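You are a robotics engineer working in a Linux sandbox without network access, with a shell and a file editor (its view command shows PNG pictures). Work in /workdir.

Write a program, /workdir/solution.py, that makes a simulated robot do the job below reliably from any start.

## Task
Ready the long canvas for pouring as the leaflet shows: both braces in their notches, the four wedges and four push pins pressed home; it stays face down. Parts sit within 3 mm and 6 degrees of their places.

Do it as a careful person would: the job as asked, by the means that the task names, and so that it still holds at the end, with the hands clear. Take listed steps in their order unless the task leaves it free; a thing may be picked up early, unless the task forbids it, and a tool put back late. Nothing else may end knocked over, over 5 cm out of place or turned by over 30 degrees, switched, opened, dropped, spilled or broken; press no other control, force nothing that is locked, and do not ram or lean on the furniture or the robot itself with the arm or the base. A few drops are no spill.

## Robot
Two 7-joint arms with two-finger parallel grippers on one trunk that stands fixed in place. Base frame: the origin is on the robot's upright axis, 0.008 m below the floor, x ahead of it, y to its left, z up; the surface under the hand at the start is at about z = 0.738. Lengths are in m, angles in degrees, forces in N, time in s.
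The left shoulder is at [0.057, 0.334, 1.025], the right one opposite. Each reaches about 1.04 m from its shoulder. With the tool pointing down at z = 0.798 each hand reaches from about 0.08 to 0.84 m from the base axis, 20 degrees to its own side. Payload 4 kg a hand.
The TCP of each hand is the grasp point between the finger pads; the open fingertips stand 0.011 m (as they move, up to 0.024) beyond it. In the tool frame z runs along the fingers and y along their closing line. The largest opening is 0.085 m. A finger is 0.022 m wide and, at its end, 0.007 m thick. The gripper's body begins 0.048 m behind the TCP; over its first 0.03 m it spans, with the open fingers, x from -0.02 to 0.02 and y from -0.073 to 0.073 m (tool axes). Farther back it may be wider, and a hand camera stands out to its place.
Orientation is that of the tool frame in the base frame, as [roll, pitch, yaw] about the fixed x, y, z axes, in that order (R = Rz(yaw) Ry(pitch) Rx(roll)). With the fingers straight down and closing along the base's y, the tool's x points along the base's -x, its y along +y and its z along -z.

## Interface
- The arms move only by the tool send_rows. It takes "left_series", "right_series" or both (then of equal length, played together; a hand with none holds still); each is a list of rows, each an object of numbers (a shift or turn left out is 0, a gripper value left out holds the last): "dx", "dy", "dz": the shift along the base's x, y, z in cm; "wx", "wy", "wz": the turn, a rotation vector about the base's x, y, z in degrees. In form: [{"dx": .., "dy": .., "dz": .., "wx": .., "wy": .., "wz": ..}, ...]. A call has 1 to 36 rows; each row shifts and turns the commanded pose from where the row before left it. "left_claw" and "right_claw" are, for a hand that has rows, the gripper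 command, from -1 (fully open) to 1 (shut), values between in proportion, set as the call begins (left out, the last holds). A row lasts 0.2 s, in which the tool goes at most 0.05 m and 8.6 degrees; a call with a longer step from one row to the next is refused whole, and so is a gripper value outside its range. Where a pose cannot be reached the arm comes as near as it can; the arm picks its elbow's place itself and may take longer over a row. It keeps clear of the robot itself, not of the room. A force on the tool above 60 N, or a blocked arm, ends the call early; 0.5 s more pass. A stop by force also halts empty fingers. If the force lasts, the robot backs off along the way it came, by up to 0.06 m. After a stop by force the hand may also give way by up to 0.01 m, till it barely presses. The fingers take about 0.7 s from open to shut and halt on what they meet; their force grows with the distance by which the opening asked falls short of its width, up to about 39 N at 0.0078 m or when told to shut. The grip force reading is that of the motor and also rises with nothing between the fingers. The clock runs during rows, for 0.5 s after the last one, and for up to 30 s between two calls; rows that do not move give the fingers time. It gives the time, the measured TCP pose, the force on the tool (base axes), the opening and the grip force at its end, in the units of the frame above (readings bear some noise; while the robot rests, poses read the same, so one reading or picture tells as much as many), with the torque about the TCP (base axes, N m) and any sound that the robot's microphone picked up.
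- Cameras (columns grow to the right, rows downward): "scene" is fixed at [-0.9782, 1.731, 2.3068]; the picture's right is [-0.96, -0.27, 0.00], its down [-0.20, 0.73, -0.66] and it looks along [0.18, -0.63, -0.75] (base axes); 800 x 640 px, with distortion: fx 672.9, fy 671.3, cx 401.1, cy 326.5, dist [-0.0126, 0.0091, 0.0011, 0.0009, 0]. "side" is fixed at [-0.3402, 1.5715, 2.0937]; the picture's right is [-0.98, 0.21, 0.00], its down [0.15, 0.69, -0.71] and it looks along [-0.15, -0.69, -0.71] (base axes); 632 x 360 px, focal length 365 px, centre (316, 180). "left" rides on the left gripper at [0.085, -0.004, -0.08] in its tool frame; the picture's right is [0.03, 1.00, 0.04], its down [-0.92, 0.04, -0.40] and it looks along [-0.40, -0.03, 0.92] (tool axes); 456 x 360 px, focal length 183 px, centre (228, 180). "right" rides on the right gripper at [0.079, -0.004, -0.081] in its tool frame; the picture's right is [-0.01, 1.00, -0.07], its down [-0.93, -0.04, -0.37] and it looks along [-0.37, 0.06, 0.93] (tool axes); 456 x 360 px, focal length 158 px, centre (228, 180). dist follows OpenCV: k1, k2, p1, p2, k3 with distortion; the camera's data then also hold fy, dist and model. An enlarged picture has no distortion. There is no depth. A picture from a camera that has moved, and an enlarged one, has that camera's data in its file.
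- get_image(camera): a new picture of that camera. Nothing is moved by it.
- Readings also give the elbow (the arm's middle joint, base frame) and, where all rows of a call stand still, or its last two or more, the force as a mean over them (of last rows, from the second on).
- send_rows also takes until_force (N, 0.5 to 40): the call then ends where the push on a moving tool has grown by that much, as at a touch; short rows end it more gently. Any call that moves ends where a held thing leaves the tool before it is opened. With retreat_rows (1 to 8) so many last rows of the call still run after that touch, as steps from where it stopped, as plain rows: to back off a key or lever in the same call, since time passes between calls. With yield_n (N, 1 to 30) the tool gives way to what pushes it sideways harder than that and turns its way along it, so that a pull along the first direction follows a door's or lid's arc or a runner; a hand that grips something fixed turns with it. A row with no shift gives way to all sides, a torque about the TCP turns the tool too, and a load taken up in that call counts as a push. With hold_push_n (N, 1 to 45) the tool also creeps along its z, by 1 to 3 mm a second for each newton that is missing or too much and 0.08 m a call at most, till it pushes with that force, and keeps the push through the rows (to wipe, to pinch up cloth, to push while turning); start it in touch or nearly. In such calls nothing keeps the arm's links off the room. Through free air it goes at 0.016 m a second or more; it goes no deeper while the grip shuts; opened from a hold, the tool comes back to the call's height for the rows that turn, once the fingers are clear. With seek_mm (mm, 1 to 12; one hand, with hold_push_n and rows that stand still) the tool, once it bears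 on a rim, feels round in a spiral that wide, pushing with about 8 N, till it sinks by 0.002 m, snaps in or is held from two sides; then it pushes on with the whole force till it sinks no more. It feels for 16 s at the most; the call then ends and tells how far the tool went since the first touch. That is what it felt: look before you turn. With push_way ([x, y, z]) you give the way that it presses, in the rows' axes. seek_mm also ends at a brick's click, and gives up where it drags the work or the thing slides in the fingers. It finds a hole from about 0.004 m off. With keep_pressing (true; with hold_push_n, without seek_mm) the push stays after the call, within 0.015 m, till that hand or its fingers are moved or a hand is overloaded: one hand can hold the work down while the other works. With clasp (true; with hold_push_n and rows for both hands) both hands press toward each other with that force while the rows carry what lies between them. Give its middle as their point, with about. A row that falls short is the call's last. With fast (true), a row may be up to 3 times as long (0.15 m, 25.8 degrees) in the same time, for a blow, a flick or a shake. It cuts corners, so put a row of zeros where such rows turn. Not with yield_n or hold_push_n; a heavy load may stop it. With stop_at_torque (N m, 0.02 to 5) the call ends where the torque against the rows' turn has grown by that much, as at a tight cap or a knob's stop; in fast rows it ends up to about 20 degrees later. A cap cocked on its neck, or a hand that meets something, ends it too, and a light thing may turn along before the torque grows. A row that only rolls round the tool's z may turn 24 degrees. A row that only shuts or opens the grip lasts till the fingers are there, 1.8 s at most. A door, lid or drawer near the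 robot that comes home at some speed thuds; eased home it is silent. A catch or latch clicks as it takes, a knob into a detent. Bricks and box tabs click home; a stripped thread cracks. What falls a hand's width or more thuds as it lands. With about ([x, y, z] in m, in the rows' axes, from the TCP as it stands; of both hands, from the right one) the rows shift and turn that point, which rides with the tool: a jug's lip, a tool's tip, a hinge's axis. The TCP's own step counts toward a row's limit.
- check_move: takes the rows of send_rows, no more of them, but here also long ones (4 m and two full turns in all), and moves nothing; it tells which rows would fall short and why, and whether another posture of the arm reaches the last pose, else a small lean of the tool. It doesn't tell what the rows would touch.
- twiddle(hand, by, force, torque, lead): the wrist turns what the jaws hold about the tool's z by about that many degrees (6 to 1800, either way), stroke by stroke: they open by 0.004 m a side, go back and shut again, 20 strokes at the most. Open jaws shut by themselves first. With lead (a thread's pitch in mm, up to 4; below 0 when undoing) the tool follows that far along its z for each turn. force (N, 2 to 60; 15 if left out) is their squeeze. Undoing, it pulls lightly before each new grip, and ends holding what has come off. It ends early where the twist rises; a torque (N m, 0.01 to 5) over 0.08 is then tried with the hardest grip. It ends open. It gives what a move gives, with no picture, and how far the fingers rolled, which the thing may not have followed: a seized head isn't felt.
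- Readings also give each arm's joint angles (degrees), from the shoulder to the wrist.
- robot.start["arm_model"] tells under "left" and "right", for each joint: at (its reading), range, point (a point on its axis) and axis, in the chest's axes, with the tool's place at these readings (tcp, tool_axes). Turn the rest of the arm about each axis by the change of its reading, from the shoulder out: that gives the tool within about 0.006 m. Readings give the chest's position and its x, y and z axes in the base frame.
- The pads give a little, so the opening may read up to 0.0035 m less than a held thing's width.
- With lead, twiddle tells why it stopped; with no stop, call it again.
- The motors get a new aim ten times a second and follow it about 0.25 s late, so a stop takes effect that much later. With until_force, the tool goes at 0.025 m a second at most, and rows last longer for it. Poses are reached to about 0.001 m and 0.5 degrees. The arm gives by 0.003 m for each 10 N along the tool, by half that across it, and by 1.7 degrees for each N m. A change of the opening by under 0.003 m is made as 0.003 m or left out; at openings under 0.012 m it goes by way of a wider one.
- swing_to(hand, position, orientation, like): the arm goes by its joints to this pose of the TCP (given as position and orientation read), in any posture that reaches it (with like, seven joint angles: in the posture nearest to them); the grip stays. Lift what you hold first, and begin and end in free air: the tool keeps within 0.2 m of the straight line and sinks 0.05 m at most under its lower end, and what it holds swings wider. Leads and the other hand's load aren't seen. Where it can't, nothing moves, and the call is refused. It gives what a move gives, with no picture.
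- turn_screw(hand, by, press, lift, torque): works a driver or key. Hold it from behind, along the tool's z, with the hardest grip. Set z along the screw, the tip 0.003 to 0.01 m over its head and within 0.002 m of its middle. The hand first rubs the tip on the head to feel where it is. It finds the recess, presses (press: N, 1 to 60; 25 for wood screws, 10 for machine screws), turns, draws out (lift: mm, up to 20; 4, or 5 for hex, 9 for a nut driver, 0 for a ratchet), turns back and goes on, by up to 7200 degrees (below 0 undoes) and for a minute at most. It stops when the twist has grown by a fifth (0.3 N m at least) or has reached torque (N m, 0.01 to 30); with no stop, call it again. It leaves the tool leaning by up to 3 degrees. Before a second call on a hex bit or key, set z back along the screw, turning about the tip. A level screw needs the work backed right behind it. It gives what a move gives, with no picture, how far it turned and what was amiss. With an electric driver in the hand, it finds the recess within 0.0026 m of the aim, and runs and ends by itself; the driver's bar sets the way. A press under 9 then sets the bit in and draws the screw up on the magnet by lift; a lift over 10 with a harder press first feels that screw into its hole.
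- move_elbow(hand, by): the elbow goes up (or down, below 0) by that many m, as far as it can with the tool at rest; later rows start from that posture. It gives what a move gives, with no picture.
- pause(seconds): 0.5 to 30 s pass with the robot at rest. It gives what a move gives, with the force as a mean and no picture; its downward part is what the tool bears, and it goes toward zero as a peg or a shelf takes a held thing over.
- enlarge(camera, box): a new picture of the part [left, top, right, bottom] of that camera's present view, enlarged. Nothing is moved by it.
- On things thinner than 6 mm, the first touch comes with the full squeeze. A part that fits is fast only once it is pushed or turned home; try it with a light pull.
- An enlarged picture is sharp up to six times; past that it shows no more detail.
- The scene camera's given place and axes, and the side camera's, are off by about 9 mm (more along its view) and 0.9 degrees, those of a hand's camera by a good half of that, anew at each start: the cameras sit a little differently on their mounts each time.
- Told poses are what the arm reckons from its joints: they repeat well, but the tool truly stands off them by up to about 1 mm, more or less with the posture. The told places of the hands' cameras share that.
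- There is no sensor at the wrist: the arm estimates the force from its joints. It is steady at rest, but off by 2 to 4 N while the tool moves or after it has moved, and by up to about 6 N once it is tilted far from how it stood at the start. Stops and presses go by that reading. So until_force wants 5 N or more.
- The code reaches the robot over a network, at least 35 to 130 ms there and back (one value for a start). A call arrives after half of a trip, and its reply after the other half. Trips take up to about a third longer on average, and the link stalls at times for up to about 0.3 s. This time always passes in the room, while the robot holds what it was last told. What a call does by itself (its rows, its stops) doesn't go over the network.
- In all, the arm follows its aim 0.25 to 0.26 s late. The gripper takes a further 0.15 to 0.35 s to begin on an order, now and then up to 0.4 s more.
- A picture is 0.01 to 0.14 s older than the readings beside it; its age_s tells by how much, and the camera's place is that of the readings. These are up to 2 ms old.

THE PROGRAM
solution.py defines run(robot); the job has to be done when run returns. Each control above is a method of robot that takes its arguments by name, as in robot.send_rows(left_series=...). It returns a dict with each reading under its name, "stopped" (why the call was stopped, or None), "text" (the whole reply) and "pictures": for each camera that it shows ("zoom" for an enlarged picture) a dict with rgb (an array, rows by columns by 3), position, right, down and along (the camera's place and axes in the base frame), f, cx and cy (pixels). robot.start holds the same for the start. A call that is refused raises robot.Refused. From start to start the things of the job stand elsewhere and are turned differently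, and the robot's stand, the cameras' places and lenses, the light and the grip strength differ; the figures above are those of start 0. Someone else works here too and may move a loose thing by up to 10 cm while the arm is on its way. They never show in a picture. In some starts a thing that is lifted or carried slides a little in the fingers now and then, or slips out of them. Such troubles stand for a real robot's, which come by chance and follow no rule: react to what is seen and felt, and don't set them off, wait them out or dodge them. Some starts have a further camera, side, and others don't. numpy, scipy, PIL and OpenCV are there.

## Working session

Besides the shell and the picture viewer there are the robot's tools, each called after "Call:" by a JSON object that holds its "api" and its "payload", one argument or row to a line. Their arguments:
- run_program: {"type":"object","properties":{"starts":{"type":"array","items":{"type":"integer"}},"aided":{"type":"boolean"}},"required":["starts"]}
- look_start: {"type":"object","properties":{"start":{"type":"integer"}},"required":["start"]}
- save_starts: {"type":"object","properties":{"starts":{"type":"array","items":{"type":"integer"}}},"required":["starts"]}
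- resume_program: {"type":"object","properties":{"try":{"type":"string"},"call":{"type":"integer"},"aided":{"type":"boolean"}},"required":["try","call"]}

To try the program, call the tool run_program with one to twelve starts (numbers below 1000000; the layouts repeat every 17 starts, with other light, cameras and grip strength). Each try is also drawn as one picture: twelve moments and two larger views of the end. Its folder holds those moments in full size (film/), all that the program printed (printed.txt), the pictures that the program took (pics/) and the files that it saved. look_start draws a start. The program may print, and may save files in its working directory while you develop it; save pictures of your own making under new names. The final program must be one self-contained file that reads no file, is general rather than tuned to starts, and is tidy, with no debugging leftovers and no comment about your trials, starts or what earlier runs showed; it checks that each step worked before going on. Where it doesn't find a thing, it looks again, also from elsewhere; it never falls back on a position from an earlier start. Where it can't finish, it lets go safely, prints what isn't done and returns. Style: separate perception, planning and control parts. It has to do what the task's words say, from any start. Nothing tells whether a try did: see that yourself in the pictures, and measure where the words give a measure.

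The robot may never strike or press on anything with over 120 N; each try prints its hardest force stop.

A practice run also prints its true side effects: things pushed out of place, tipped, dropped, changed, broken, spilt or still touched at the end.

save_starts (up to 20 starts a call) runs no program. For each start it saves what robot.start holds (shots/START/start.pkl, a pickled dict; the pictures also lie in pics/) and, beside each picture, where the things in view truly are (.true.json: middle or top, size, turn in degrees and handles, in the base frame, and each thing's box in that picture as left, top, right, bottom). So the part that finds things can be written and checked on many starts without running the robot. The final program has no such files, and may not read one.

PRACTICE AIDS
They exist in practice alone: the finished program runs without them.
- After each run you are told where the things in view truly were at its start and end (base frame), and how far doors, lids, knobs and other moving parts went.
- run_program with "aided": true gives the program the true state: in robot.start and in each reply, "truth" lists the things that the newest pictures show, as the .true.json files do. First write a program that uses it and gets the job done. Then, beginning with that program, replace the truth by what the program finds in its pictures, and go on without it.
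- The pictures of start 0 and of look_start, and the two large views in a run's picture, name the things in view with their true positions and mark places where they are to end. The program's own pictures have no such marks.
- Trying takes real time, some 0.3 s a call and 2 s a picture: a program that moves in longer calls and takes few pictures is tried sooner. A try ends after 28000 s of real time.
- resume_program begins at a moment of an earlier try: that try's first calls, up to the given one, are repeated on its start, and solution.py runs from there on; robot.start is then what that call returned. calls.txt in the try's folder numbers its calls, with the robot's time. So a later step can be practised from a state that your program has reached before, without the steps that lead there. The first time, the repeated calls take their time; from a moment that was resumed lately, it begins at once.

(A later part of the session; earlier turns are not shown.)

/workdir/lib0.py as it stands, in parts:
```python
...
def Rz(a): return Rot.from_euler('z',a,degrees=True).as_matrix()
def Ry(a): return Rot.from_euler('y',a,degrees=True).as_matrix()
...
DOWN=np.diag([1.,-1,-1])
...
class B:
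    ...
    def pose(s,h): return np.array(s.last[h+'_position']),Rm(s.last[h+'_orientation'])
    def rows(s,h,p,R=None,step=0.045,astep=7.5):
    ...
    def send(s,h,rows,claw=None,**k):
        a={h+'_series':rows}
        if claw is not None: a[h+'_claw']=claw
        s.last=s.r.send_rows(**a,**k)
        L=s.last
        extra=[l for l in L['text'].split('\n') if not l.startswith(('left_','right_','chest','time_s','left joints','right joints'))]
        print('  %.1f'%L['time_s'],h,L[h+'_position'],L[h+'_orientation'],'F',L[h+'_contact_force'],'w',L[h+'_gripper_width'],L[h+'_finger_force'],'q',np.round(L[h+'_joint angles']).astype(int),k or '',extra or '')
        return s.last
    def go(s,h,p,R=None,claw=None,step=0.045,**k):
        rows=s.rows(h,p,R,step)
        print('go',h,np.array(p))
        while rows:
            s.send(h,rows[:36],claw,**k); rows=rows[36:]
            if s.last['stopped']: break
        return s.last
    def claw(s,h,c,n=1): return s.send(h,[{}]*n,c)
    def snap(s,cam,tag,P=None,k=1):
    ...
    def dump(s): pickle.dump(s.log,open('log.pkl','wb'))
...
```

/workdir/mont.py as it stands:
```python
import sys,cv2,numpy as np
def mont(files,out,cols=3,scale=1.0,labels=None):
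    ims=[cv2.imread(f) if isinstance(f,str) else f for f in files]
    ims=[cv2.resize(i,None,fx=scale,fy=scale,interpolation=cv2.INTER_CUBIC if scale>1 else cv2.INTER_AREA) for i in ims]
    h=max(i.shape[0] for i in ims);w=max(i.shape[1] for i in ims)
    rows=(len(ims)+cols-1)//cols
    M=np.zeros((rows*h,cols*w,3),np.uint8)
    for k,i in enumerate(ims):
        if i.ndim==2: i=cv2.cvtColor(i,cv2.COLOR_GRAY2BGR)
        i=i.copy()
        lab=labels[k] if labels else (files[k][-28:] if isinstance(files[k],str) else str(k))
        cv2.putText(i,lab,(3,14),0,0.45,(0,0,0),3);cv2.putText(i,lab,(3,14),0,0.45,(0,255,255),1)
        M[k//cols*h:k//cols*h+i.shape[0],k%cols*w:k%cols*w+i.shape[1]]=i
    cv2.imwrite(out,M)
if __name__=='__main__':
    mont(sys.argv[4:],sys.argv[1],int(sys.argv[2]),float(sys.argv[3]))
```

View /workdir/v/a.png

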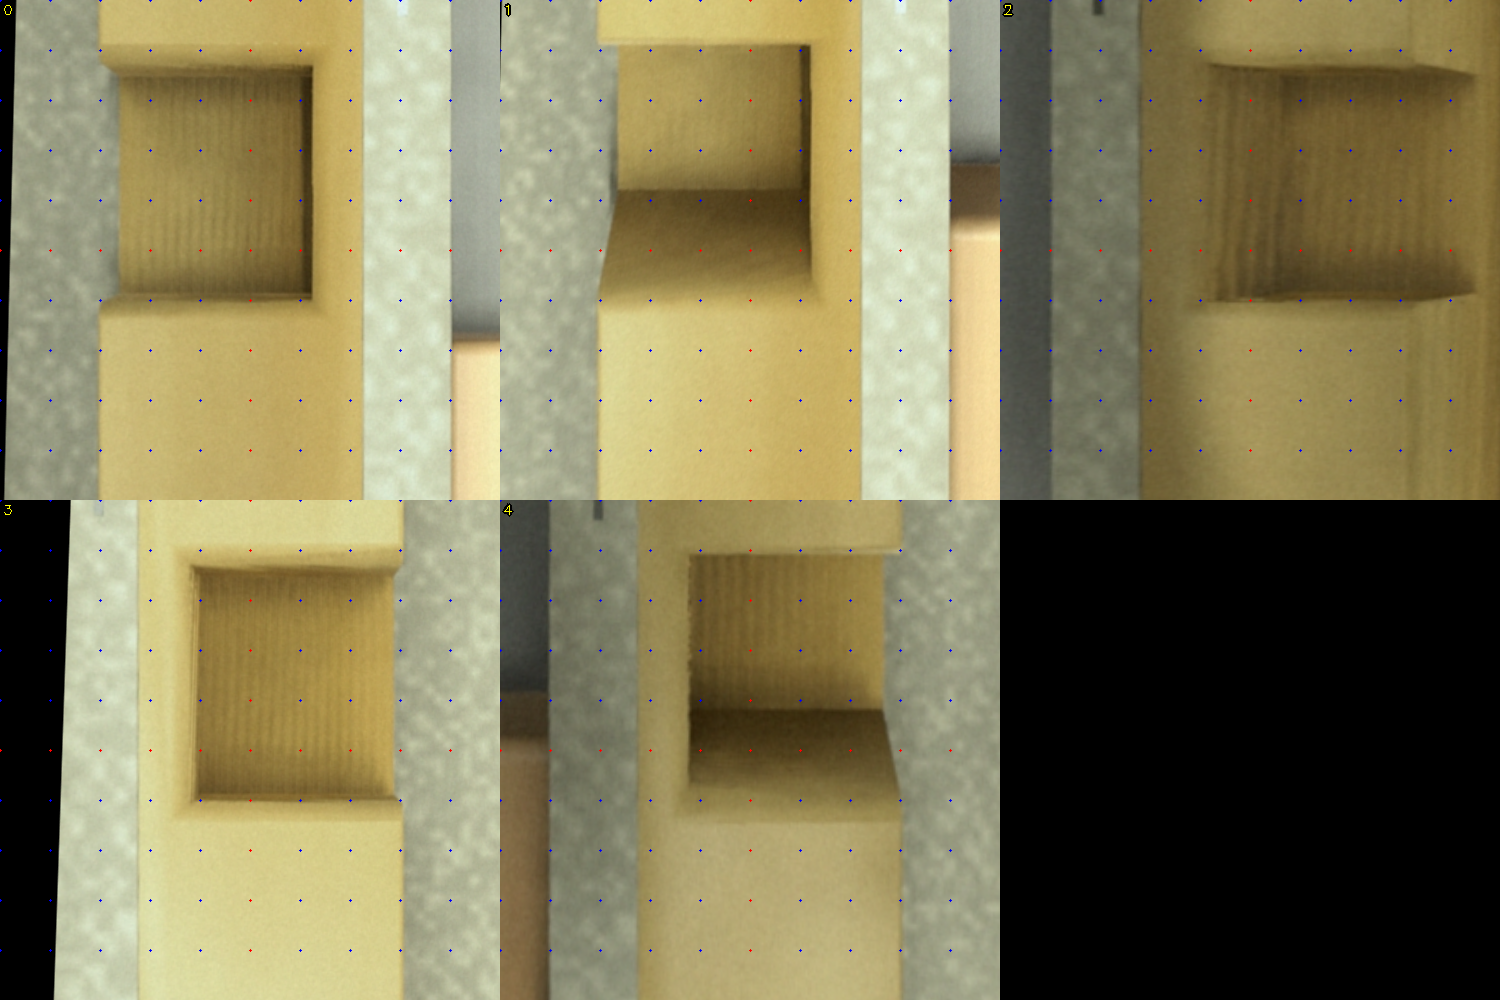

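```bash
cd /workdir; cat lib0.py > solution.py; cat >> solution.py <<'E'
def cl(w): return float(np.clip(1-2*w/.085,-1,1))
def run(robot):
  b=B(robot)
  try:
    C=np.array([.5116,-.1968,.7835]); yaw=8.03; R=Rz(yaw); h='right'; Z=np.array([0,0,1.])
    def fine(p,Rt,n=3):
        for i in range(n):
            b.send(h,b.rows(h,p,Rt)+[{}])
            e=b.pose(h)[0]-p; print('   err',e*1000)
            if np.linalg.norm(e)<.0004: break
    def show(tag,off):
        G=np.array([.48,0.0,.95])
        for psi in(0,-90):
            b.go(h,G,Rz(psi)@DOWN); b.send(h,[{}]*2)
            b.snap('left',tag,G+[0,0,-off],6)
    b.go('left',[.48,.2,.95],Rz(90)@Ry(35)@DOWN)
    # brace
    P=np.array([0.345,-0.165,0.761]); Rt=Rz(93)@DOWN
    b.go(h,P+.1*Z,Rt,claw=cl(.045))
    b.snap(h,'brace'); b.snap(h,'brace',P,2)
    for k in range(5): b.send(h,[dict(dx=.03)])
    for k in range(5): b.send(h,[dict(dx=-.03)])
    for k in range(3): b.send(h,[dict(dy=-.03)])
    fine(P+.019*Z,Rt)
    b.claw(h,1)
    b.go(h,P+.1*Z,Rt)
    b.snap(h,'heldbrace')
    Rt=Rz(yaw)@DOWN
    T=C+R@[0,.0667,-.008]
    b.go(h,T+.1*Z,Rt)
    fine(T+.04*Z,Rt)
    b.snap(h,'heldbrace'); b.snap(h,'heldbrace',T+R@[.08,0,.02],4)
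    b.go(h,T+.015*Z,Rt,step=.003,until_force=10)
    b.send(h,[{}]*2)
    b.snap(h,'inbrace',T+R@[.08,0,.008],4)
    b.claw(h,cl(.04))
    b.go(h,T+.07*Z,Rt)
    b.snap(h,'placed'); b.snap(h,'placed',T+R@[.08,0,.008],5)
    b.go(h,T+.07*Z+R@[-.16,0,0],Rt); b.snap(h,'placed',T+R@[-.08,0,.008],5)
    # wedge
    P=np.array([0.375,0.137,0.788]); Rt=Rz(yaw+90)@DOWN
    b.go(h,P+.07*Z,Rt,claw=cl(.02))
    b.snap(h,'wedge',P,5)
    fine(P+.014*Z,Rt)
    b.snap(h,'wedge',P,5)
    b.claw(h,1)
    b.snap(h,'wedge',P,5)
    b.go(h,P+.03*Z,Rt,step=.004)
    b.go(h,P+.1*Z,Rt)
    b.snap(h,'heldwedge',P+.07*Z,5)
    show('heldwedge',.025)
    T=C+R@[-.083,.0667,.014]
    b.go(h,T+.06*Z,Rt)
    fine(T+.034*Z,Rt)
    b.snap(h,'overwedge',T,5)
    b.go(h,T+.012*Z,Rt,step=.002,until_force=6)
    b.send(h,[{}]*2)
    for k in range(12):
        r=b.send(h,[dict(dz=-.15),{},{}])
        if abs(r[h+'_contact_force'][2])>35: break
    b.snap(h,'inwedge',T,5)
    b.claw(h,cl(.02))
    b.go(h,T+.04*Z,Rt)
    b.snap(h,'inwedge',T,5)
    b.claw(h,1)
    b.go(h,T+.02*Z,Rt,step=.002,until_force=6)
    for f in (15,30,45):
        r=b.send(h,[{}]*8,hold_push_n=f)
    print([t for t in r['truth'] if 'wedge' in t['name'] or 'brace' in t['name']])
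    b.go(h,T+.08*Z,Rt)
    b.snap(h,'inwedge',T,5)
    # pin
    P=np.array([0.473,-0.557,0.792]); Rt=Rz(yaw)@DOWN
    b.go(h,P+.07*Z,Rt,claw=cl(.04))
    b.snap(h,'pin',P,5)
    fine(P+.014*Z,Rt)
    b.claw(h,1)
    b.snap(h,'pin',P,5)
    b.go(h,P+.03*Z,Rt,step=.004)
    b.go(h,P+.1*Z,Rt)
    b.snap(h,'heldpin',P+.07*Z,5)
    show('heldpin',.025)
    T=C+R@[-.0778,-.1772,.023]
    b.go(h,T+.06*Z,Rt)
    fine(T+.030*Z,Rt)
    b.snap(h,'overpin',T,5)
    b.go(h,T+.010*Z,Rt,step=.002,until_force=6)
    b.send(h,[{}]*2)
    for k in range(12):
        r=b.send(h,[dict(dz=-.15),{},{}])
        if abs(r[h+'_contact_force'][2])>35: break
    b.snap(h,'inpin',T,5)
    b.claw(h,cl(.04))
    b.go(h,T+.04*Z,Rt)
    b.snap(h,'inpin',T,5)
    b.claw(h,1)
    b.go(h,T+.02*Z,Rt,step=.002,until_force=6)
    for f in (15,30,45):
        r=b.send(h,[{}]*8,hold_push_n=f)
    b.go(h,T+.08*Z,Rt)
    b.snap(h,'inpin',T,5)
    b.snap('scene','end')
    T=C+R@[-.08,0,0]
    b.go(h,T+.08*Z,Rt)
    b.go(h,T+.03*Z,Rt)
    b.go(h,T+.015*Z,Rt,step=.002,until_force=6)
    b.send(h,[{}]*3)
    for f in (15,30,45):
        r=b.send(h,[{}]*8,hold_push_n=f)
    print(r['truth'])
    b.go(h,T+.08*Z,Rt)
  finally: b.dump()
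E
```

```text
(no output)
```

Call:
{"api": "run_program", "payload": {
  "starts": [0],
  "aided": true
}}

```text
start 0: the program ran to its end; ended at 176 s after 135 calls; force stops 0; side effects: none; picture: runs/007_start0/film.png
truly, at the start (base frame, m): canvas brace middle [0.346, -0.165, 0.761], turned -177.0 degrees; canvas brace middle [0.608, -0.64, 0.745], turned -74.0 degrees; canvas wedge middle [0.376, 0.137, 0.773], turned 98.0 degrees; giant push pin middle [0.474, -0.557, 0.775], turned -82.0 degrees; canvas wedge middle [0.429, 0.144, 0.773], turned 98.0 degrees; giant push pin middle [0.527, -0.549, 0.775], turned -82.0 degrees; canvas wedge middle [0.483, 0.152, 0.773], turned -84.0 degrees; giant push pin middle [0.581, -0.541, 0.775], turned -82.0 degrees; canvas wedge middle [0.537, 0.16, 0.773], turned 100.0 degrees; giant push pin middle [0.635, -0.534, 0.775], turned 151.0 degrees; long blank canvas middle [0.513, -0.197, 0.768], turned -82.0 degrees; canvas work board middle [0.493, -0.2, 0.753], turned -82.0 degrees; canvas leaflet middle [0.784, -0.14, 0.865], turned -78.0 degrees
truly, at the end (base frame, m): canvas brace middle [0.504, -0.13, 0.775], turned 98.0 degrees; canvas brace middle [0.608, -0.64, 0.745], turned -74.0 degrees; canvas wedge middle [0.422, -0.142, 0.783], turned 98.0 degrees; giant push pin middle [0.462, -0.383, 0.789], turned -82.0 degrees; canvas wedge middle [0.429, 0.144, 0.773], turned 98.0 degrees; giant push pin middle [0.527, -0.549, 0.775], turned -82.0 degrees; canvas wedge middle [0.483, 0.152, 0.773], turned -84.0 degrees; giant push pin middle [0.581, -0.541, 0.775], turned -82.0 degrees; canvas wedge middle [0.537, 0.16, 0.773], turned 100.0 degrees; long blank canvas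 middle [0.514, -0.196, 0.768], turned -82.0 degrees; canvas work board middle [0.493, -0.2, 0.753], turned -82.0 degrees; canvas leaflet middle [0.784, -0.14, 0.865], turned -78.0 degrees
w's line, as far along as the tool got"]
  167.4 right [0.4326, -0.2082, 0.8066] [-179.7, 0.0, 8.1] F [1.3, 1.0, 1.0] w 0.0 28.4 q [ 22  32   6 116  -7  33  -3]  
  169.8 right [0.4326, -0.2082, 0.8065] [-179.7, 0.0, 8.1] F [-1.7, -0.1, 14.5] w 0.0 29.2 q [ 22  32   6 116  -7  33  -3] {'hold_push_n': 15} 
  172.0 right [0.4326, -0.2082, 0.8065] [-179.7, 0.0, 8.1] F [-5.2, -1.7, 30.3] w 0.0 28.8 q [ 22  32   6 116  -7  33  -3] {'hold_push_n': 30} 
  174.2 right [0.4326, -0.2082, 0.8064] [-179.6, -0.1, 8.1] F [-8.2, -3.0, 43.8] w 0.0 28.7 q [ 22  32   6 116  -7  32  -3] {'hold_push_n': 45} 
[{'name': 'canvas brace', 'centre': [0.504, -0.13, 0.775], 'size': [0.024, 0.16, 0.016], 'yaw': 98.0, 'tilt': 0, 'foot_top_z': [0.767, 0.783]}, {'name': 'canvas brace', 'centre': [0.608, -0.64, 0.745], 'size': [0.024, 0.16, 0.016], 'yaw': -74.0, 'tilt': 0, 'foot_top_z': [0.738, 0.753]}, {'name': 'canvas wedge', 'centre': [0.422, -0.142, 0.783], 'size': [0.022, 0.006, 0.03], 'yaw': 98.0, 'tilt': 0, 'foot_top_z': [0.768, 0.798]}, {'name': 'giant push pin', 'centre': [0.462, -0.383, 0.789], 'size': [0.027, 0.027, 0.034], 'yaw': -82.0, 'tilt': 0, 'foot_top_z': [0.772, 0.806]}, {'name': 'canvas wedge', 'centre': [0.429, 0.144, 0.773], 'size': [0.022, 0.006, 0.03], 'yaw': 98.0, 'tilt': 0, 'foot_top_z': [0.758, 0.788]}, {'name': 'giant push pin', 'centre': [0.527, -0.549, 0.775], 'size': [0.027, 0.027, 0.034], 'yaw': -82.0, 'tilt': 0, 'foot_top_z': [0.758, 0.792]}, {'name': 'canvas wedge', 'centre': [0.483, 0.152, 0.773], 'size': [0.022, 0.006, 0.03], 'yaw': -84.0, 'tilt': 0, 'foot_top_z': [0.758, 0.788]}, {'name':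 'canvas wedge', 'centre': [0.537, 0.16, 0.773], 'size': [0.022, 0.006, 0.03], 'yaw': 100.0, 'tilt': 0, 'foot_top_z': [0.758, 0.788]}, {'name': 'giant push pin', 'centre': [0.635, -0.534, 0.775], 'size': [0.027, 0.027, 0.034], 'yaw': 151.0, 'tilt': 0, 'foot_top_z': [0.758, 0.792]}, {'name': 'canvas work board', 'centre': [0.493, -0.2, 0.753], 'size': [0.848, 0.335, 0.032], 'yaw': -82.0, 'tilt': 0, 'foot_top_z': [0.738, 0.769]}, {'name': 'long blank canvas', 'centre': [0.514, -0.196, 0.768], 'size': [0.4, 0.2, 0.03], 'yaw': -82.0, 'tilt': 0, 'foot_top_z': [0.753, 0.783]}, {'name': 'canvas leaflet', 'centre': [0.784, -0.14, 0.865], 'size': [0.403, 0.185, 0.254], 'yaw': -78.0, 'tilt': 0, 'foot_top_z': [0.738, 0.992]}]
go right [ 0.4324 -0.208   0.8635]
  175.6 right [0.4324, -0.2076, 0.8444] [179.8, 0.0, 8.1] F [0.9, 0.7, 0.3] w 0.0 28.3 q [ 24  27   8 114  -5  39  -5]
```

```bash
cd /workdir; grep -v "^\[{" runs/007_start0/printed.txt | sed -e 's/ q \[[^]]*\]//; s/right //; s/,//g' | cut -c1-330 | head -150; python3 -c "
from mont import *
import pickle
L=pickle.load(open('runs/007_start0/log.pkl','rb'))
f=lambda idx,o,c,s:mont([L[i]['pic']['rgb'][...,::-1] for i in idx],o,c,s,[str(i)+L[i]['tag'] for i in idx])
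f([1,2,4,5,7,8,9,11,12,13,14,15,17,19,21,22,24,27],'v/a.png',5,.75)
"
```

```text
go left [0.48 0.2  0.95]
  7.8 left [0.4795 0.1996 0.9504] [175.2 33.8 81.2] F [1.1 1.1 1.6] w 0.0853 0.0  
  8.7 left [0.4795 0.1981 0.9484] [179.7 35.2 90.0] F [0.7 0.4 0.9] w 0.0853 0.0  
go [ 0.345 -0.165  0.861]
  11.7 [0.3454 -0.165 0.8608] [-179.8 0.2 93.1] F [1.6 1.8 -0.5] w 0.0452 0.1  
  12.8 [0.3457 -0.1652 0.8609] [-179.8 0.2 93.2] F [1.6 1.9 -0.3] w 0.0452 0.0  
  13.6 [0.3457 -0.1652 0.8609] [-179.8 0.2 93.2] F [1.6 1.9 -0.3] w 0.0452 0.1  
  14.4 [0.3466 -0.165 0.8612] [-179.8 0.2 93.2] F [1.3 2.0 -0.5] w 0.0452 0.0  
  15.3 [0.3465 -0.165 0.8612] [-179.8 0.2 93.2] F [1.4 2.0 -0.5] w 0.0452 0.1  
  16.1 [0.3465 -0.165 0.8612] [-179.8 0.2 93.2] F [1.4 2.0 -0.4] w 0.0452 0.1  
  17.0 [0.3465 -0.165 0.8612] [-179.8 0.2 93.2] F [1.4 1.9 -0.5] w 0.0452 0.1  
  17.8 [0.3465 -0.165 0.8612] [-179.8 0.2 93.2] F [1.4 2.0 -0.4] w 0.0452 0.1  
  18.6 [0.3465 -0.165 0.8612] [-179.8 0.2 93.2] F [1.4 2.0 -0.4] w 0.0452 0.1  
  19.5 [0.3457 -0.1652 0.861] [-179.8 0.2 93.2] F [1.6 1.7 -0.3] w 0.0452 0.0  
  20.3 [0.3458 -0.1652 0.861] [-179.8 0.2 93.2] F [1.5 1.7 -0.3] w 0.0452 0.0  
  21.1 [0.3457 -0.1652 0.861] [-179.8 0.2 93.2] F [1.5 1.7 -0.3] w 0.0452 0.0  
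  22.0 [0.3458 -0.1652 0.861] [-179.8 0.2 93.2] F [1.5 1.7 -0.2] w 0.0452 0.1  
  22.8 [0.346 -0.1663 0.8608] [-179.8 0.2 93.2] F [1.2 2.0 -0.4] w 0.0452 0.0  
  24.0 [0.3438 -0.1652 0.7804] [179.7 0.1 92.7] F [2.0 0.1 -0.5] w 0.0452 0.0  
   err [-1.2 -0.2  0.4]
  25.1 [0.3458 -0.1648 0.7794] [-179.8 -0.3 93.2] F [1.9 0.3 -0.2] w 0.0452 0.0  
   err [ 0.8  0.2 -0.6]
  26.1 [0.3453 -0.1648 0.7806] [-179.9 0.2 92.7] F [1.8 0.6 -0.1] w 0.0452 0.0  
   err [0.3 0.2 0.6]
  27.6 [0.3452 -0.1649 0.7806] [-179.9 0.2 92.7] F [1.9 0.7 -0.1] w 0.0235 38.0  
go [ 0.345 -0.165  0.861]
  28.8 [0.3447 -0.1651 0.8611] [179.8 0.1 93.1] F [0.5 0.7 0.0] w 0.0235 38.0  
go [ 0.5023 -0.1308  0.8755]
  32.0 [0.5019 -0.1298 0.8751] [-179.9 -0.2 8.4] F [1.2 0.7 -1.3] w 0.0235 39.0  
  33.2 [0.5023 -0.1309 0.8152] [-179.9 -0.2 8.0] F [0.3 0.8 -0.8] w 0.0235 38.9  
   err [ 0.0174 -0.146  -0.3   ]
go [ 0.5023 -0.1308  0.7905]
  36.0 [0.5022 -0.1312 0.7943] [180.0 0.1 8.0] F [-0.4 0.1 6.9] w 0.0235 38.7 {'until_force': 10} 
  37.0 [0.5026 -0.131 0.7943] [-180.0 0.0 7.6] F [-0.9 0.1 4.9] w 0.0235 38.4  
  38.8 [0.5026 -0.131 0.7943] [-180.0 0.0 7.6] F [0.7 0.7 -0.1] w 0.0405 0.1  
go [ 0.5023 -0.1308  0.8455]
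  39.8 [0.5018 -0.1308 0.8423] [-180.0 0.1 8.1] F [1.5 0.3 -0.2] w 0.0405 0.1  
go [ 0.3439 -0.1531  0.8455]
  41.5 [0.3431 -0.1536 0.8457] [-180.0 -0.1 8.1] F [2.3 0.9 -0.3] w 0.0405 0.1  
go [0.375 0.137 0.858]
  44.8 [0.3766 0.1372 0.857] [179.6 0.2 98.0] F [0.8 1.1 -0.4] w 0.0204 0.0  
  46.2 [0.3746 0.1373 0.8025] [-179.8 -0.1 98.0] F [1.2 -0.1 -0.1] w 0.0204 0.0  
   err [-0.4  0.3  0.5]
  47.2 [0.3751 0.1362 0.8023] [-179.8 -0.1 98.0] F [0.6 0.2 0.5] w 0.0204 0.1  
   err [ 0.1 -0.8  0.3]
  48.3 [0.3744 0.1373 0.8022] [-179.8 -0.1 98.0] F [0.8 -0.2 0.5] w 0.0204 0.1  
   err [-0.6  0.3  0.2]
  49.9 [0.375 0.138 0.8024] [179.8 0.2 97.9] F [1.1 -0.2 0.3] w 0.0061 37.0  
go [0.375 0.137 0.818]
  51.4 [0.3749 0.1365 0.818] [179.8 0.2 97.9] F [0.9 0.4 0.0] w 0.0061 37.0  
go [0.375 0.137 0.888]
  52.6 [0.375 0.1369 0.888] [-179.8 -0.2 98.3] F [0.6 -0.4 0.3] w 0.0061 37.3  
go [0.48 0.   0.95]
  56.2 [0.4797 -0.0006 0.9493] [-179.9 0.0 0.1] F [1.8 0.5 0.0] w 0.0061 36.9  
  57.3 [0.4792 -0.0007 0.9486] [180.0 0.0 0.2] F [1.9 0.5 -0.1] w 0.0061 37.8  
go [0.48 0.   0.95]
  60.6 [0.4807 0.0012 0.9506] [-179.8 0.0 -90.0] F [1.4 0.5 0.1] w 0.0061 37.6  
  61.7 [0.4807 0.001 0.9507] [-179.9 0.0 -89.9] F [1.4 0.4 0.1] w 0.0061 37.5  
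go [ 0.4201 -0.1423  0.8575]
  67.7 [0.4214 -0.1427 0.8565] [179.8 -0.3 98.0] F [0.3 1.3 0.9] w 0.0061 37.3  
  68.8 [0.42 -0.142 0.8315] [-179.7 0.3 97.9] F [0.7 0.4 0.4] w 0.0061 37.0  
   err [-0.0964  0.3484  0.    ]
go [ 0.4201 -0.1423  0.8095]
  72.3 [0.4205 -0.1418 0.8129] [179.9 -0.2 97.8] F [1.2 0.7 2.2] w 0.0061 37.0 {'until_force': 6} ["stopped in row 12 (right hand): the force on the tool changed by as much as was asked; the commanded pose now lies on the row's line as far along as the tool got"]
  73.3 [0.4206 -0.1417 0.8129] [179.9 -0.2 97.8] F [1.3 0.7 2.1] w 0.0061 37.3  
  74.6 [0.4206 -0.1416 0.8128] [179.8 -0.2 97.8] F [0.5 0.3 5.9] w 0.0061 36.9  
  75.8 [0.4207 -0.1416 0.8127] [179.8 -0.2 97.8] F [-0.1 0.1 8.2] w 0.0061 37.5  
  77.0 [0.4205 -0.1415 0.8127] [179.7 -0.2 97.8] F [0.7 0.2 9.9] w 0.0061 37.6  
  78.3 [0.4202 -0.1416 0.8116] [179.8 -0.1 97.8] F [-0.9 -0.1 12.6] w 0.0061 37.0  ['heard: snap']
  79.5 [0.4202 -0.1416 0.8116] [179.8 -0.1 97.8] F [-1.4 -0.5 14.8] w 0.0061 37.6  
  80.7 [0.4202 -0.1415 0.8116] [179.8 0.0 97.8] F [-2.4 -1.1 19.2] w 0.0061 36.9  
  82.0 [0.4203 -0.1415 0.8116] [179.7 0.0 97.8] F [-2.9 -1.3 21.4] w 0.0061 37.2  
  83.2 [0.4203 -0.1415 0.8115] [179.7 -0.1 97.8] F [-3.8 -1.9 25.8] w 0.0061 37.3  
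  84.5 [0.4204 -0.1414 0.8115] [179.7 -0.1 97.8] F [-4.3 -2.2 28.0] w 0.0061 37.6  
  85.7 [0.4205 -0.1414 0.8115] [179.7 -0.1 97.9] F [-5.3 -2.9 32.2] w 0.0061 37.6  
  87.1 [0.4205 -0.1414 0.8114] [179.5 0.0 97.9] F [-4.4 -2.7 33.9] w 0.0061 37.1  
  88.3 [0.4206 -0.1413 0.8113] [179.5 0.0 97.8] F [-5.3 -3.3 38.2] w 0.0061 37.4  
  90.2 [0.421 -0.1415 0.8113] [179.5 0.2 97.9] F [1.8 0.9 0.8] w 0.0201 0.1  
go [ 0.4201 -0.1423  0.8375]
  91.0 [0.4189 -0.1426 0.821] [-179.9 -0.2 97.9] F [2.0 1.0 -0.1] w 0.0201 0.0  
  92.4 [0.4192 -0.1424 0.8214] [-179.5 -0.2 97.9] F [1.3 0.4 1.8] w 0.0 31.7  
go [ 0.4201 -0.1423  0.8175]
  93.8 [0.4185 -0.1427 0.8214] [-179.9 -0.2 97.9] F [0.9 0.1 0.7] w 0.0 30.6 {'until_force': 6} ["stopped in row 3 (right hand): the force on the tool changed by as much as was asked; the commanded pose now lies on the row's line as far along as the tool got"]
  96.0 [0.4187 -0.1426 0.8211] [179.9 -0.2 97.9] F [-2.2 -1.6 15.0] w 0.0 28.9 {'hold_push_n': 15} 
  98.3 [0.4188 -0.1425 0.8209] [179.7 -0.1 97.9] F [-5.4 -3.5 28.7] w 0.0 28.8 {'hold_push_n': 30} 
  100.5 [0.419 -0.1423 0.8208] [179.6 -0.1 97.9] F [-8.8 -5.6 43.9] w 0.0 29.2 {'hold_push_n': 45} 
go [ 0.4201 -0.1423  0.8775]
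  101.5 [0.4206 -0.1427 0.8578] [-179.6 -0.1 98.4] F [1.7 1.6 -0.7] w 0.0 31.9  
go [ 0.473 -0.557  0.862]
  105.7 [0.4717 -0.5568 0.8615] [-179.9 0.1 8.0] F [0.7 1.7 0.1] w 0.0401 0.0  
  107.8 [0.4733 -0.5575 0.8059] [-179.9 0.0 8.0] F [2.4 1.7 0.0] w 0.0401 0.0  
   err [ 0.3 -0.5 -0.1]
  108.8 [0.4733 -0.5573 0.8057] [-179.9 0.1 8.0] F [2.4 1.7 0.0] w 0.0401 0.0  
   err [ 0.3 -0.3 -0.3]
  109.9 [0.4734 -0.5563 0.8059] [179.5 0.0 8.0] F [2.3 1.7 0.2] w 0.0401 0.0  
   err [ 0.4  0.7 -0.1]
  111.1 [0.4734 -0.5562 0.8059] [179.6 0.0 8.0] F [2.4 1.7 0.3] w 0.0221 38.5  
go [ 0.473 -0.557  0.822]
  112.9 [0.4729 -0.5576 0.8225] [-180.0 0.0 8.0] F [1.0 0.8 -1.2] w 0.0221 38.9  
go [ 0.473 -0.557  0.892]
  114.7 [0.4725 -0.5573 0.8911] [-180.0 0.0 8.0] F [0.6 1.0 -0.1] w 0.0221 38.7  
go [0.48 0.   0.95]
  118.1 [0.4796 0.001 0.9495] [180.0 -0.2 0.3] F [1.7 0.9 -0.4] w 0.0221 39.2  
  119.2 [0.4798 0.0008 0.9497] [-179.7 -0.1 0.2] F [1.6 1.0 0.1] w 0.0221 38.7  
go [0.48 0.   0.95]
  122.5 [0.4798 -0.0006 0.9497] [180.0 -0.1 -90.1] F [1.7 1.7 0.1] w 0.0221 38.7  
  123.6 [0.4799 -0.0006 0.9497] [-180.0 -0.1 -89.9] F [1.8 1.7 0.1] w 0.0221 38.9  
go [ 0.4593 -0.3831  0.8665]
  127.9 [0.4595 -0.3827 0.8677] [179.7 0.1 7.6] F [1.4 1.6 -0.3] w 0.0221 38.7  
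  128.9 [0.4594 -0.3829 0.8363] [-179.8 0.1 8.1] F [1.9 1.2 0.1] w 0.0221 39.5  
   err [ 0.0838  0.2306 -0.2   ]
go [ 0.4593 -0.3831  0.8165]
  131.1 [0.4594 -0.3826 0.8275] [-179.8 0.1 8.1] F [2.4 1.1 -0.5] w 0.0221 38.9 {'until_force': 6} ["stopped in row 7 (right hand): the force on the tool changed by as much as was asked; the commanded pose now lies on the row's line as far along as the tool got"]
  132.2 [0.4594 -0.3826 0.8275] [-179.8 0.1 8.1] F [2.2 1.1 -1.1] w 0.0221 38.7  
  133.4 [0.4594 -0.3826 0.8275] [-179.8 0.1 8.1] F [1.5 1.1 2.3] w 0.0221 39.1  
  134.7 [0.4595 -0.3826 0.8275] [-179.8 0.1 8.1] F [0.5 1.2 6.5] w 0.0221 38.5  
  135.9 [0.4596 -0.3826 0.8272] [-179.8 0.1 8.1] F [0.2 1.2 8.1] w 0.0221 38.9  
  137.2 [0.4598 -0.3829 0.8258] [-179.8 0.1 8.1] F [0.1 1.4 8.4] w 0.0221 38.4  
  138.4 [0.4599 -0.3829 0.8256] [-179.8 0.1 8.1] F [-0.3 1.5 10.4] w 0.0221 38.7  
  139.7 [0.4598 -0.3828 0.8251] [-179.8 0.1 8.1] F [-1.3 1.5 14.2] w 0.0221 38.8  
  140.9 [0.4598 -0.3828 0.8247] [-179.8 -0.1 8.1] F [-0.9 1.4 15.4] w 0.0221 38.5  
  142.1 [0.4601 -0.3829 0.8243] [-179.8 -0.3 8.1] F [-0.2 1.9 17.9] w 0.0221 38.9  
  143.4 [0.4603 -0.3829 0.824] [-179.8 -0.3 8.1] F [-0.9 1.9 20.3] w 0.0221 38.7  
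  144.6 [0.4608 -0.3827 0.8236] [-179.8 -0.4 8.1] F [-0.8 2.3 22.0] w 0.0221 39.1  
  145.8 [0.4617 -0.3828 0.8235] [-179.8 -0.5 8.1] F [-0.5 2.7 23.7] w 0.0221 39.1  
  147.1 [0.4625 -0.3826 0.8202] [-179.9 -0.7 8.1] F [1.1 1.3 19.8] w 0.0221 39.0  ['heard: snap']
  149.1 [0.463 -0.3822 0.8202] [-179.9 -0.7 8.0] F [1.2 1.4 -0.2] w 0.0405 0.1  
go [ 0.4593 -0.3831  0.8465]
  150.0 [0.4553 -0.3844 0.8364] [-180.0 0.5 8.0] F [0.9 0.5 -0.6] w 0.0405 0.1  
  151.5 [0.4553 -0.3841 0.8361] [-180.0 0.5 8.0] F [1.2 0.2 -0.7] w 0.0 28.6  
go [ 0.4593 -0.3831  0.8265]
  153.3 [0.4579 -0.3832 0.8309] [-180.0 0.4 8.1] F [0.3 0.2 0.7] w 0.0 28.2 {'until_force': 6} ["stopped in row 6 (right hand): the force on the tool changed by as much as was asked; the commanded pose now lies on the row's line as far along as the tool got"]
  155.6 [0.4574 -0.3836 0.8306] [-180.0 0.4 8.0] F [-3.7 -0.1 14.9] w 0.0 28.6 {'hold_push_n': 15} 
  157.8 [0.4569 -0.3838 0.8292] [-180.0 0.2 8.0] F [-8.7 0.3 31.0] w 0.0 29.3 {'hold_push_n': 30} 
  160.0 [0.457 -0.3837 0.829] [179.8 0.0 8.0] F [-12.3 -0.7 46.0] w 0.0 29.6 {'hold_push_n': 45} 
go [ 0.4593 -0.3831  0.8865]
  161.3 [0.4605 -0.3821 0.8662] [-179.8 0.3 8.0] F [0.9 1.0 -1.0] w 0.0 28.7  
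go [ 0.4324 -0.208   0.8635]
  163.0 [0.4317 -0.2086 0.8627] [179.6 -0.1 8.0] F [1.3 -0.9 0.1] w 0.0 27.8  
go [ 0.4324 -0.208   0.8135]
  164.3 [0.4332 -0.2081 0.8139] [-179.7 0.0 8.0] F [0.5 0.3 0.7] w 0.0 28.2  
go [ 0.4324 -0.208   0.7985]
  166.2 [0.4324 -0.2082 0.8066] [-179.7 0.0 8.1] F [1.1 1.0 1.4] w 0.0 28.0 {'until_force': 6} ["stopped in row 7 (right hand): the force on the tool changed by as much as was asked; the commanded pose now lies on the row's line as far along as the tool got"]
  167.4 [0.4326 -0.2082 0.8066] [-179.7 0.0 8.1] F [1.3 1.0 1.0] w 0.0 28.4  
  169.8 [0.4326 -0.2082 0.8065] [-179.7 0.0 8.1] F [-1.7 -0.1 14.5] w 0.0 29.2 {'hold_push_n': 15} 
  172.0 [0.4326 -0.2082 0.8065] [-179.7 0.0 8.1] F [-5.2 -1.7 30.3] w 0.0 28.8 {'hold_push_n': 30} 
  174.2 [0.4326 -0.2082 0.8064] [-179.6 -0.1 8.1] F [-8.2 -3.0 43.8] w 0.0 28.7 {'hold_push_n': 45} 
go [ 0.4324 -0.208   0.8635]
  175.6 [0.4324 -0.2076 0.8444] [179.8 0.0 8.1] F [0.9 0.7 0.3] w 0.0 28.3  
```

View /workdir/v/a.png

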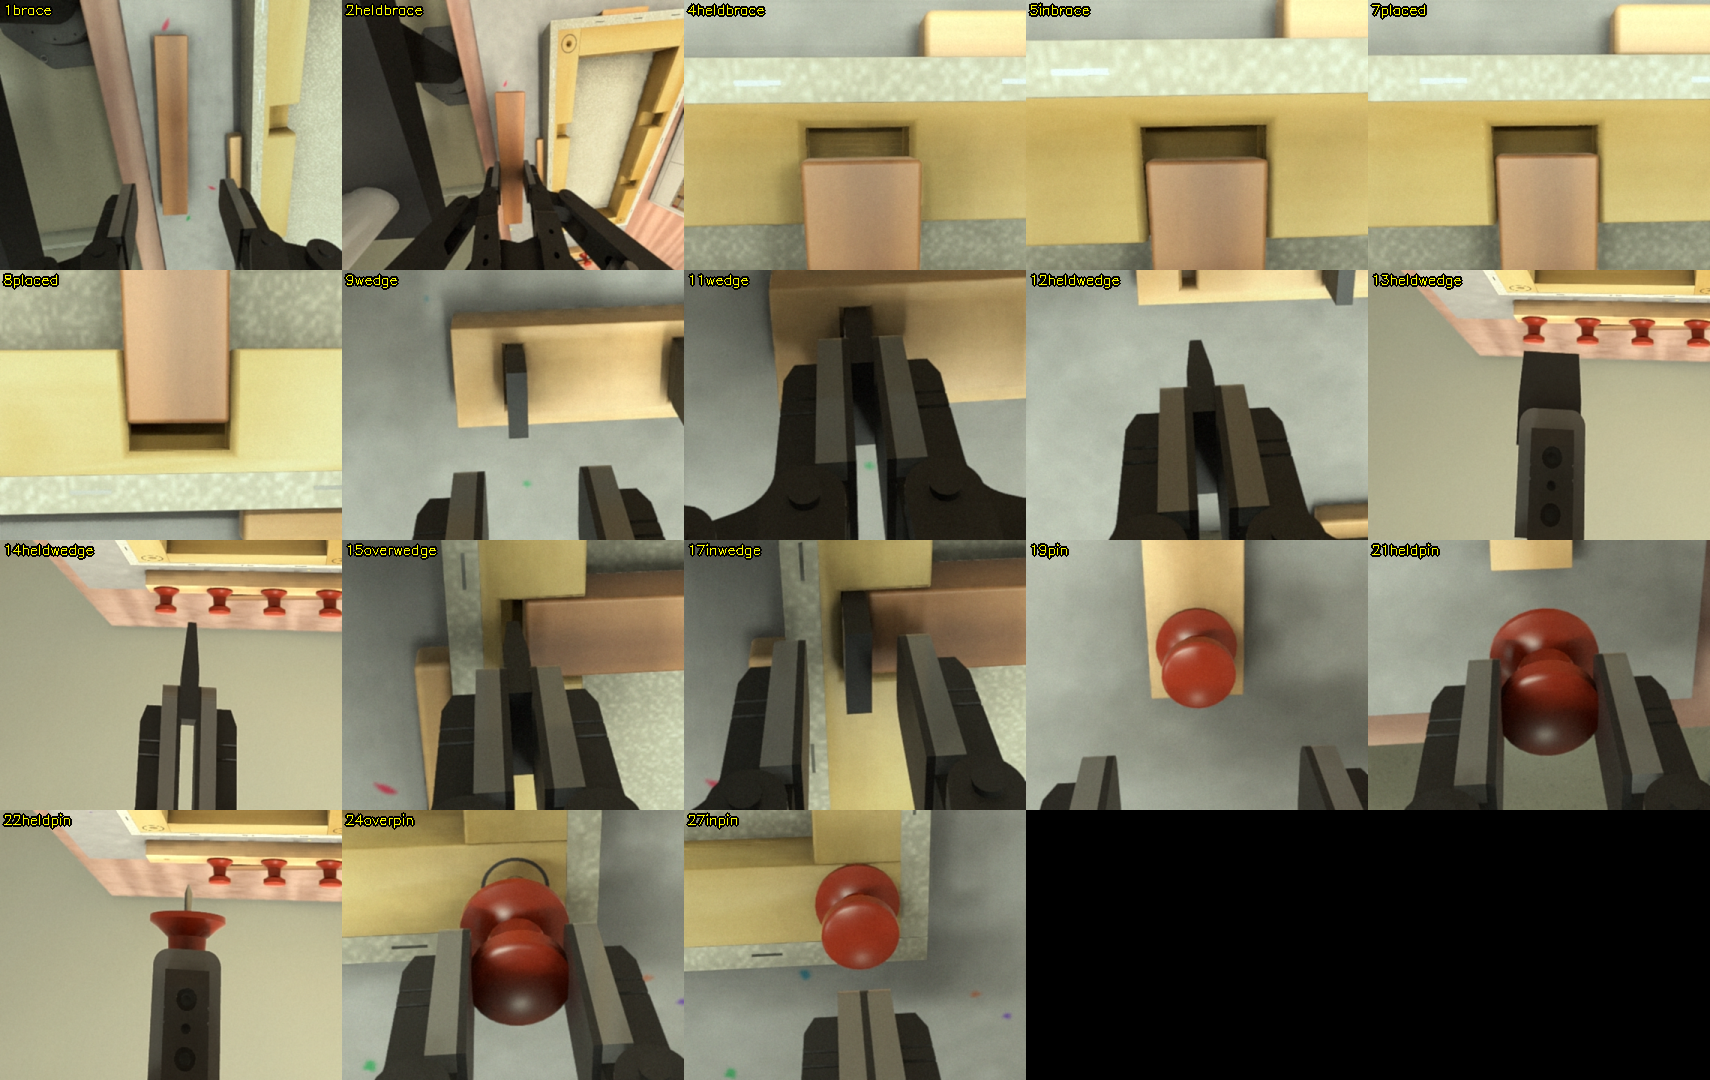

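```bash
cd /workdir; cat lib0.py > solution.py; cat >> solution.py <<'E'
def cl(w): return float(np.clip(1-2*w/.085,-1,1))
def run(robot):
  b=B(robot); pushes=[]
  try:
    h='right'; Z=np.array([0,0,1.]); yaw=-7; R=Rz(yaw); C=np.array([.466,-.256,.777])
    b.go('left',[.42,.3,1.03],Rz(90)@Ry(40)@DOWN)
    G=np.array([.42,-.1,.95])
    for psi in(0,-90):
        b.go(h,G,Rz(psi)@DOWN,claw=cl(.036)); b.send(h,[{}]*2)
        b.snap('left','hand',G+[0,0,.09],3.5)
    P=np.array([.39,-.677,.748]); Rt=Rz(-9)@DOWN
    b.go(h,P+.1*Z,Rt,claw=1)
    b.snap(h,'brace',P,2)
    b.go(h,P+.035*Z,Rt)
    b.go(h,P+.015*Z,Rt,step=.002,until_force=6)
    b.send(h,[dict(dz=-.2),{}])
    r=b.send(h,[dict(dx=-.04,dy=-.25)]*10)
    r=b.send(h,[dict(dz=3)]*3)
    b.snap(h,'brace',P,2)
    print([t for t in robot.get_image(camera='right')['truth'] if 'brace' in t['name']])
    for p,psi in (([-.05,-.26,-.029],0),([.09,-.26,-.029],-90),([-.15,.15,-.029],90),([.11,.39,-.029],0)):
        T=C+R@p; Rt=Rz(psi)@DOWN
        b.go(h,T+.12*Z,Rt); b.go(h,T+.035*Z,Rt)
        r0=b.send(h,[{}]*3)
        b.go(h,T+.015*Z,Rt,step=.002,until_force=6)
        tot=np.zeros(6)
        for row in ({},dict(dz=-.5),dict(dz=-.5),dict(dx=-.2),dict(dy=-.2),dict(wy=1),dict(wx=1),dict(dz=-.3)):
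            r=b.send(h,[row,{},{},{}]); tot=tot+[row.get(k,0) for k in('dx','dy','dz','wx','wy','wz')]
            pushes.append((tot,{k:v for k,v in r.items() if k.startswith('right_')},{k:v for k,v in r0.items() if k.startswith('right_')}))
        b.send(h,[dict(zip(('dx','dy','dz','wx','wy','wz'),map(float,-tot)))]+[dict(dz=3)]*3)
    b.send(h,[dict(dz=3)]*7)
    b.send(h,[dict(dx=3)]*6)
    b.send(h,[dict(dx=-3)]*2)
    b.send(h,[dict(dx=-3)]*4)
  finally:
    b.dump(); pickle.dump((pushes,robot.start['arm_model']),open('push.pkl','wb')); print(' '*2500)
E
```

```text
(no output)
```

Call:
{"api": "run_program", "payload": {
  "starts": [12],
  "aided": true
}}

```text
start 12: the program ran to its end; ended at 119 s after 73 calls; force stops 0; side effects: none; picture: runs/008_start12/film.png
truly, at the start (base frame, m): canvas brace middle [0.504, 0.001, 0.756], turned -105.0 degrees; canvas brace middle [0.39, -0.677, 0.741], turned -99.0 degrees; canvas wedge middle [0.421, 0.089, 0.768], turned 83.0 degrees; giant push pin middle [0.341, -0.581, 0.769], turned -97.0 degrees; canvas wedge middle [0.472, 0.083, 0.768], turned 83.0 degrees; giant push pin middle [0.393, -0.587, 0.769], turned 54.0 degrees; canvas wedge middle [0.524, 0.077, 0.768], turned 83.0 degrees; giant push pin middle [0.445, -0.593, 0.769], turned -97.0 degrees; canvas wedge middle [0.576, 0.07, 0.768], turned 85.0 degrees; giant push pin middle [0.496, -0.599, 0.769], turned -97.0 degrees; long blank canvas middle [0.466, -0.256, 0.763], turned -97.0 degrees; canvas work board middle [0.447, -0.254, 0.748], turned -97.0 degrees; canvas leaflet middle [0.735, -0.268, 0.862], turned -100.0 degrees
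truly, at the end (base frame, m): canvas brace middle [0.504, 0.001, 0.756], turned -105.0 degrees; canvas brace middle [0.386, -0.701, 0.741], turned -105.0 degrees; canvas wedge middle [0.421, 0.089, 0.768], turned 83.0 degrees; giant push pin middle [0.341, -0.581, 0.769], turned -97.0 degrees; canvas wedge middle [0.472, 0.083, 0.768], turned 83.0 degrees; giant push pin middle [0.393, -0.587, 0.769], turned 54.0 degrees; canvas wedge middle [0.524, 0.077, 0.768], turned 83.0 degrees; giant push pin middle [0.445, -0.593, 0.769], turned -97.0 degrees; canvas wedge middle [0.576, 0.07, 0.768], turned 85.0 degrees; giant push pin middle [0.496, -0.599, 0.769], turned -97.0 degrees; long blank canvas middle [0.466, -0.256, 0.763], turned -97.0 degrees; canvas work board middle [0.447, -0.254, 0.748], turned -97.0 degrees
```

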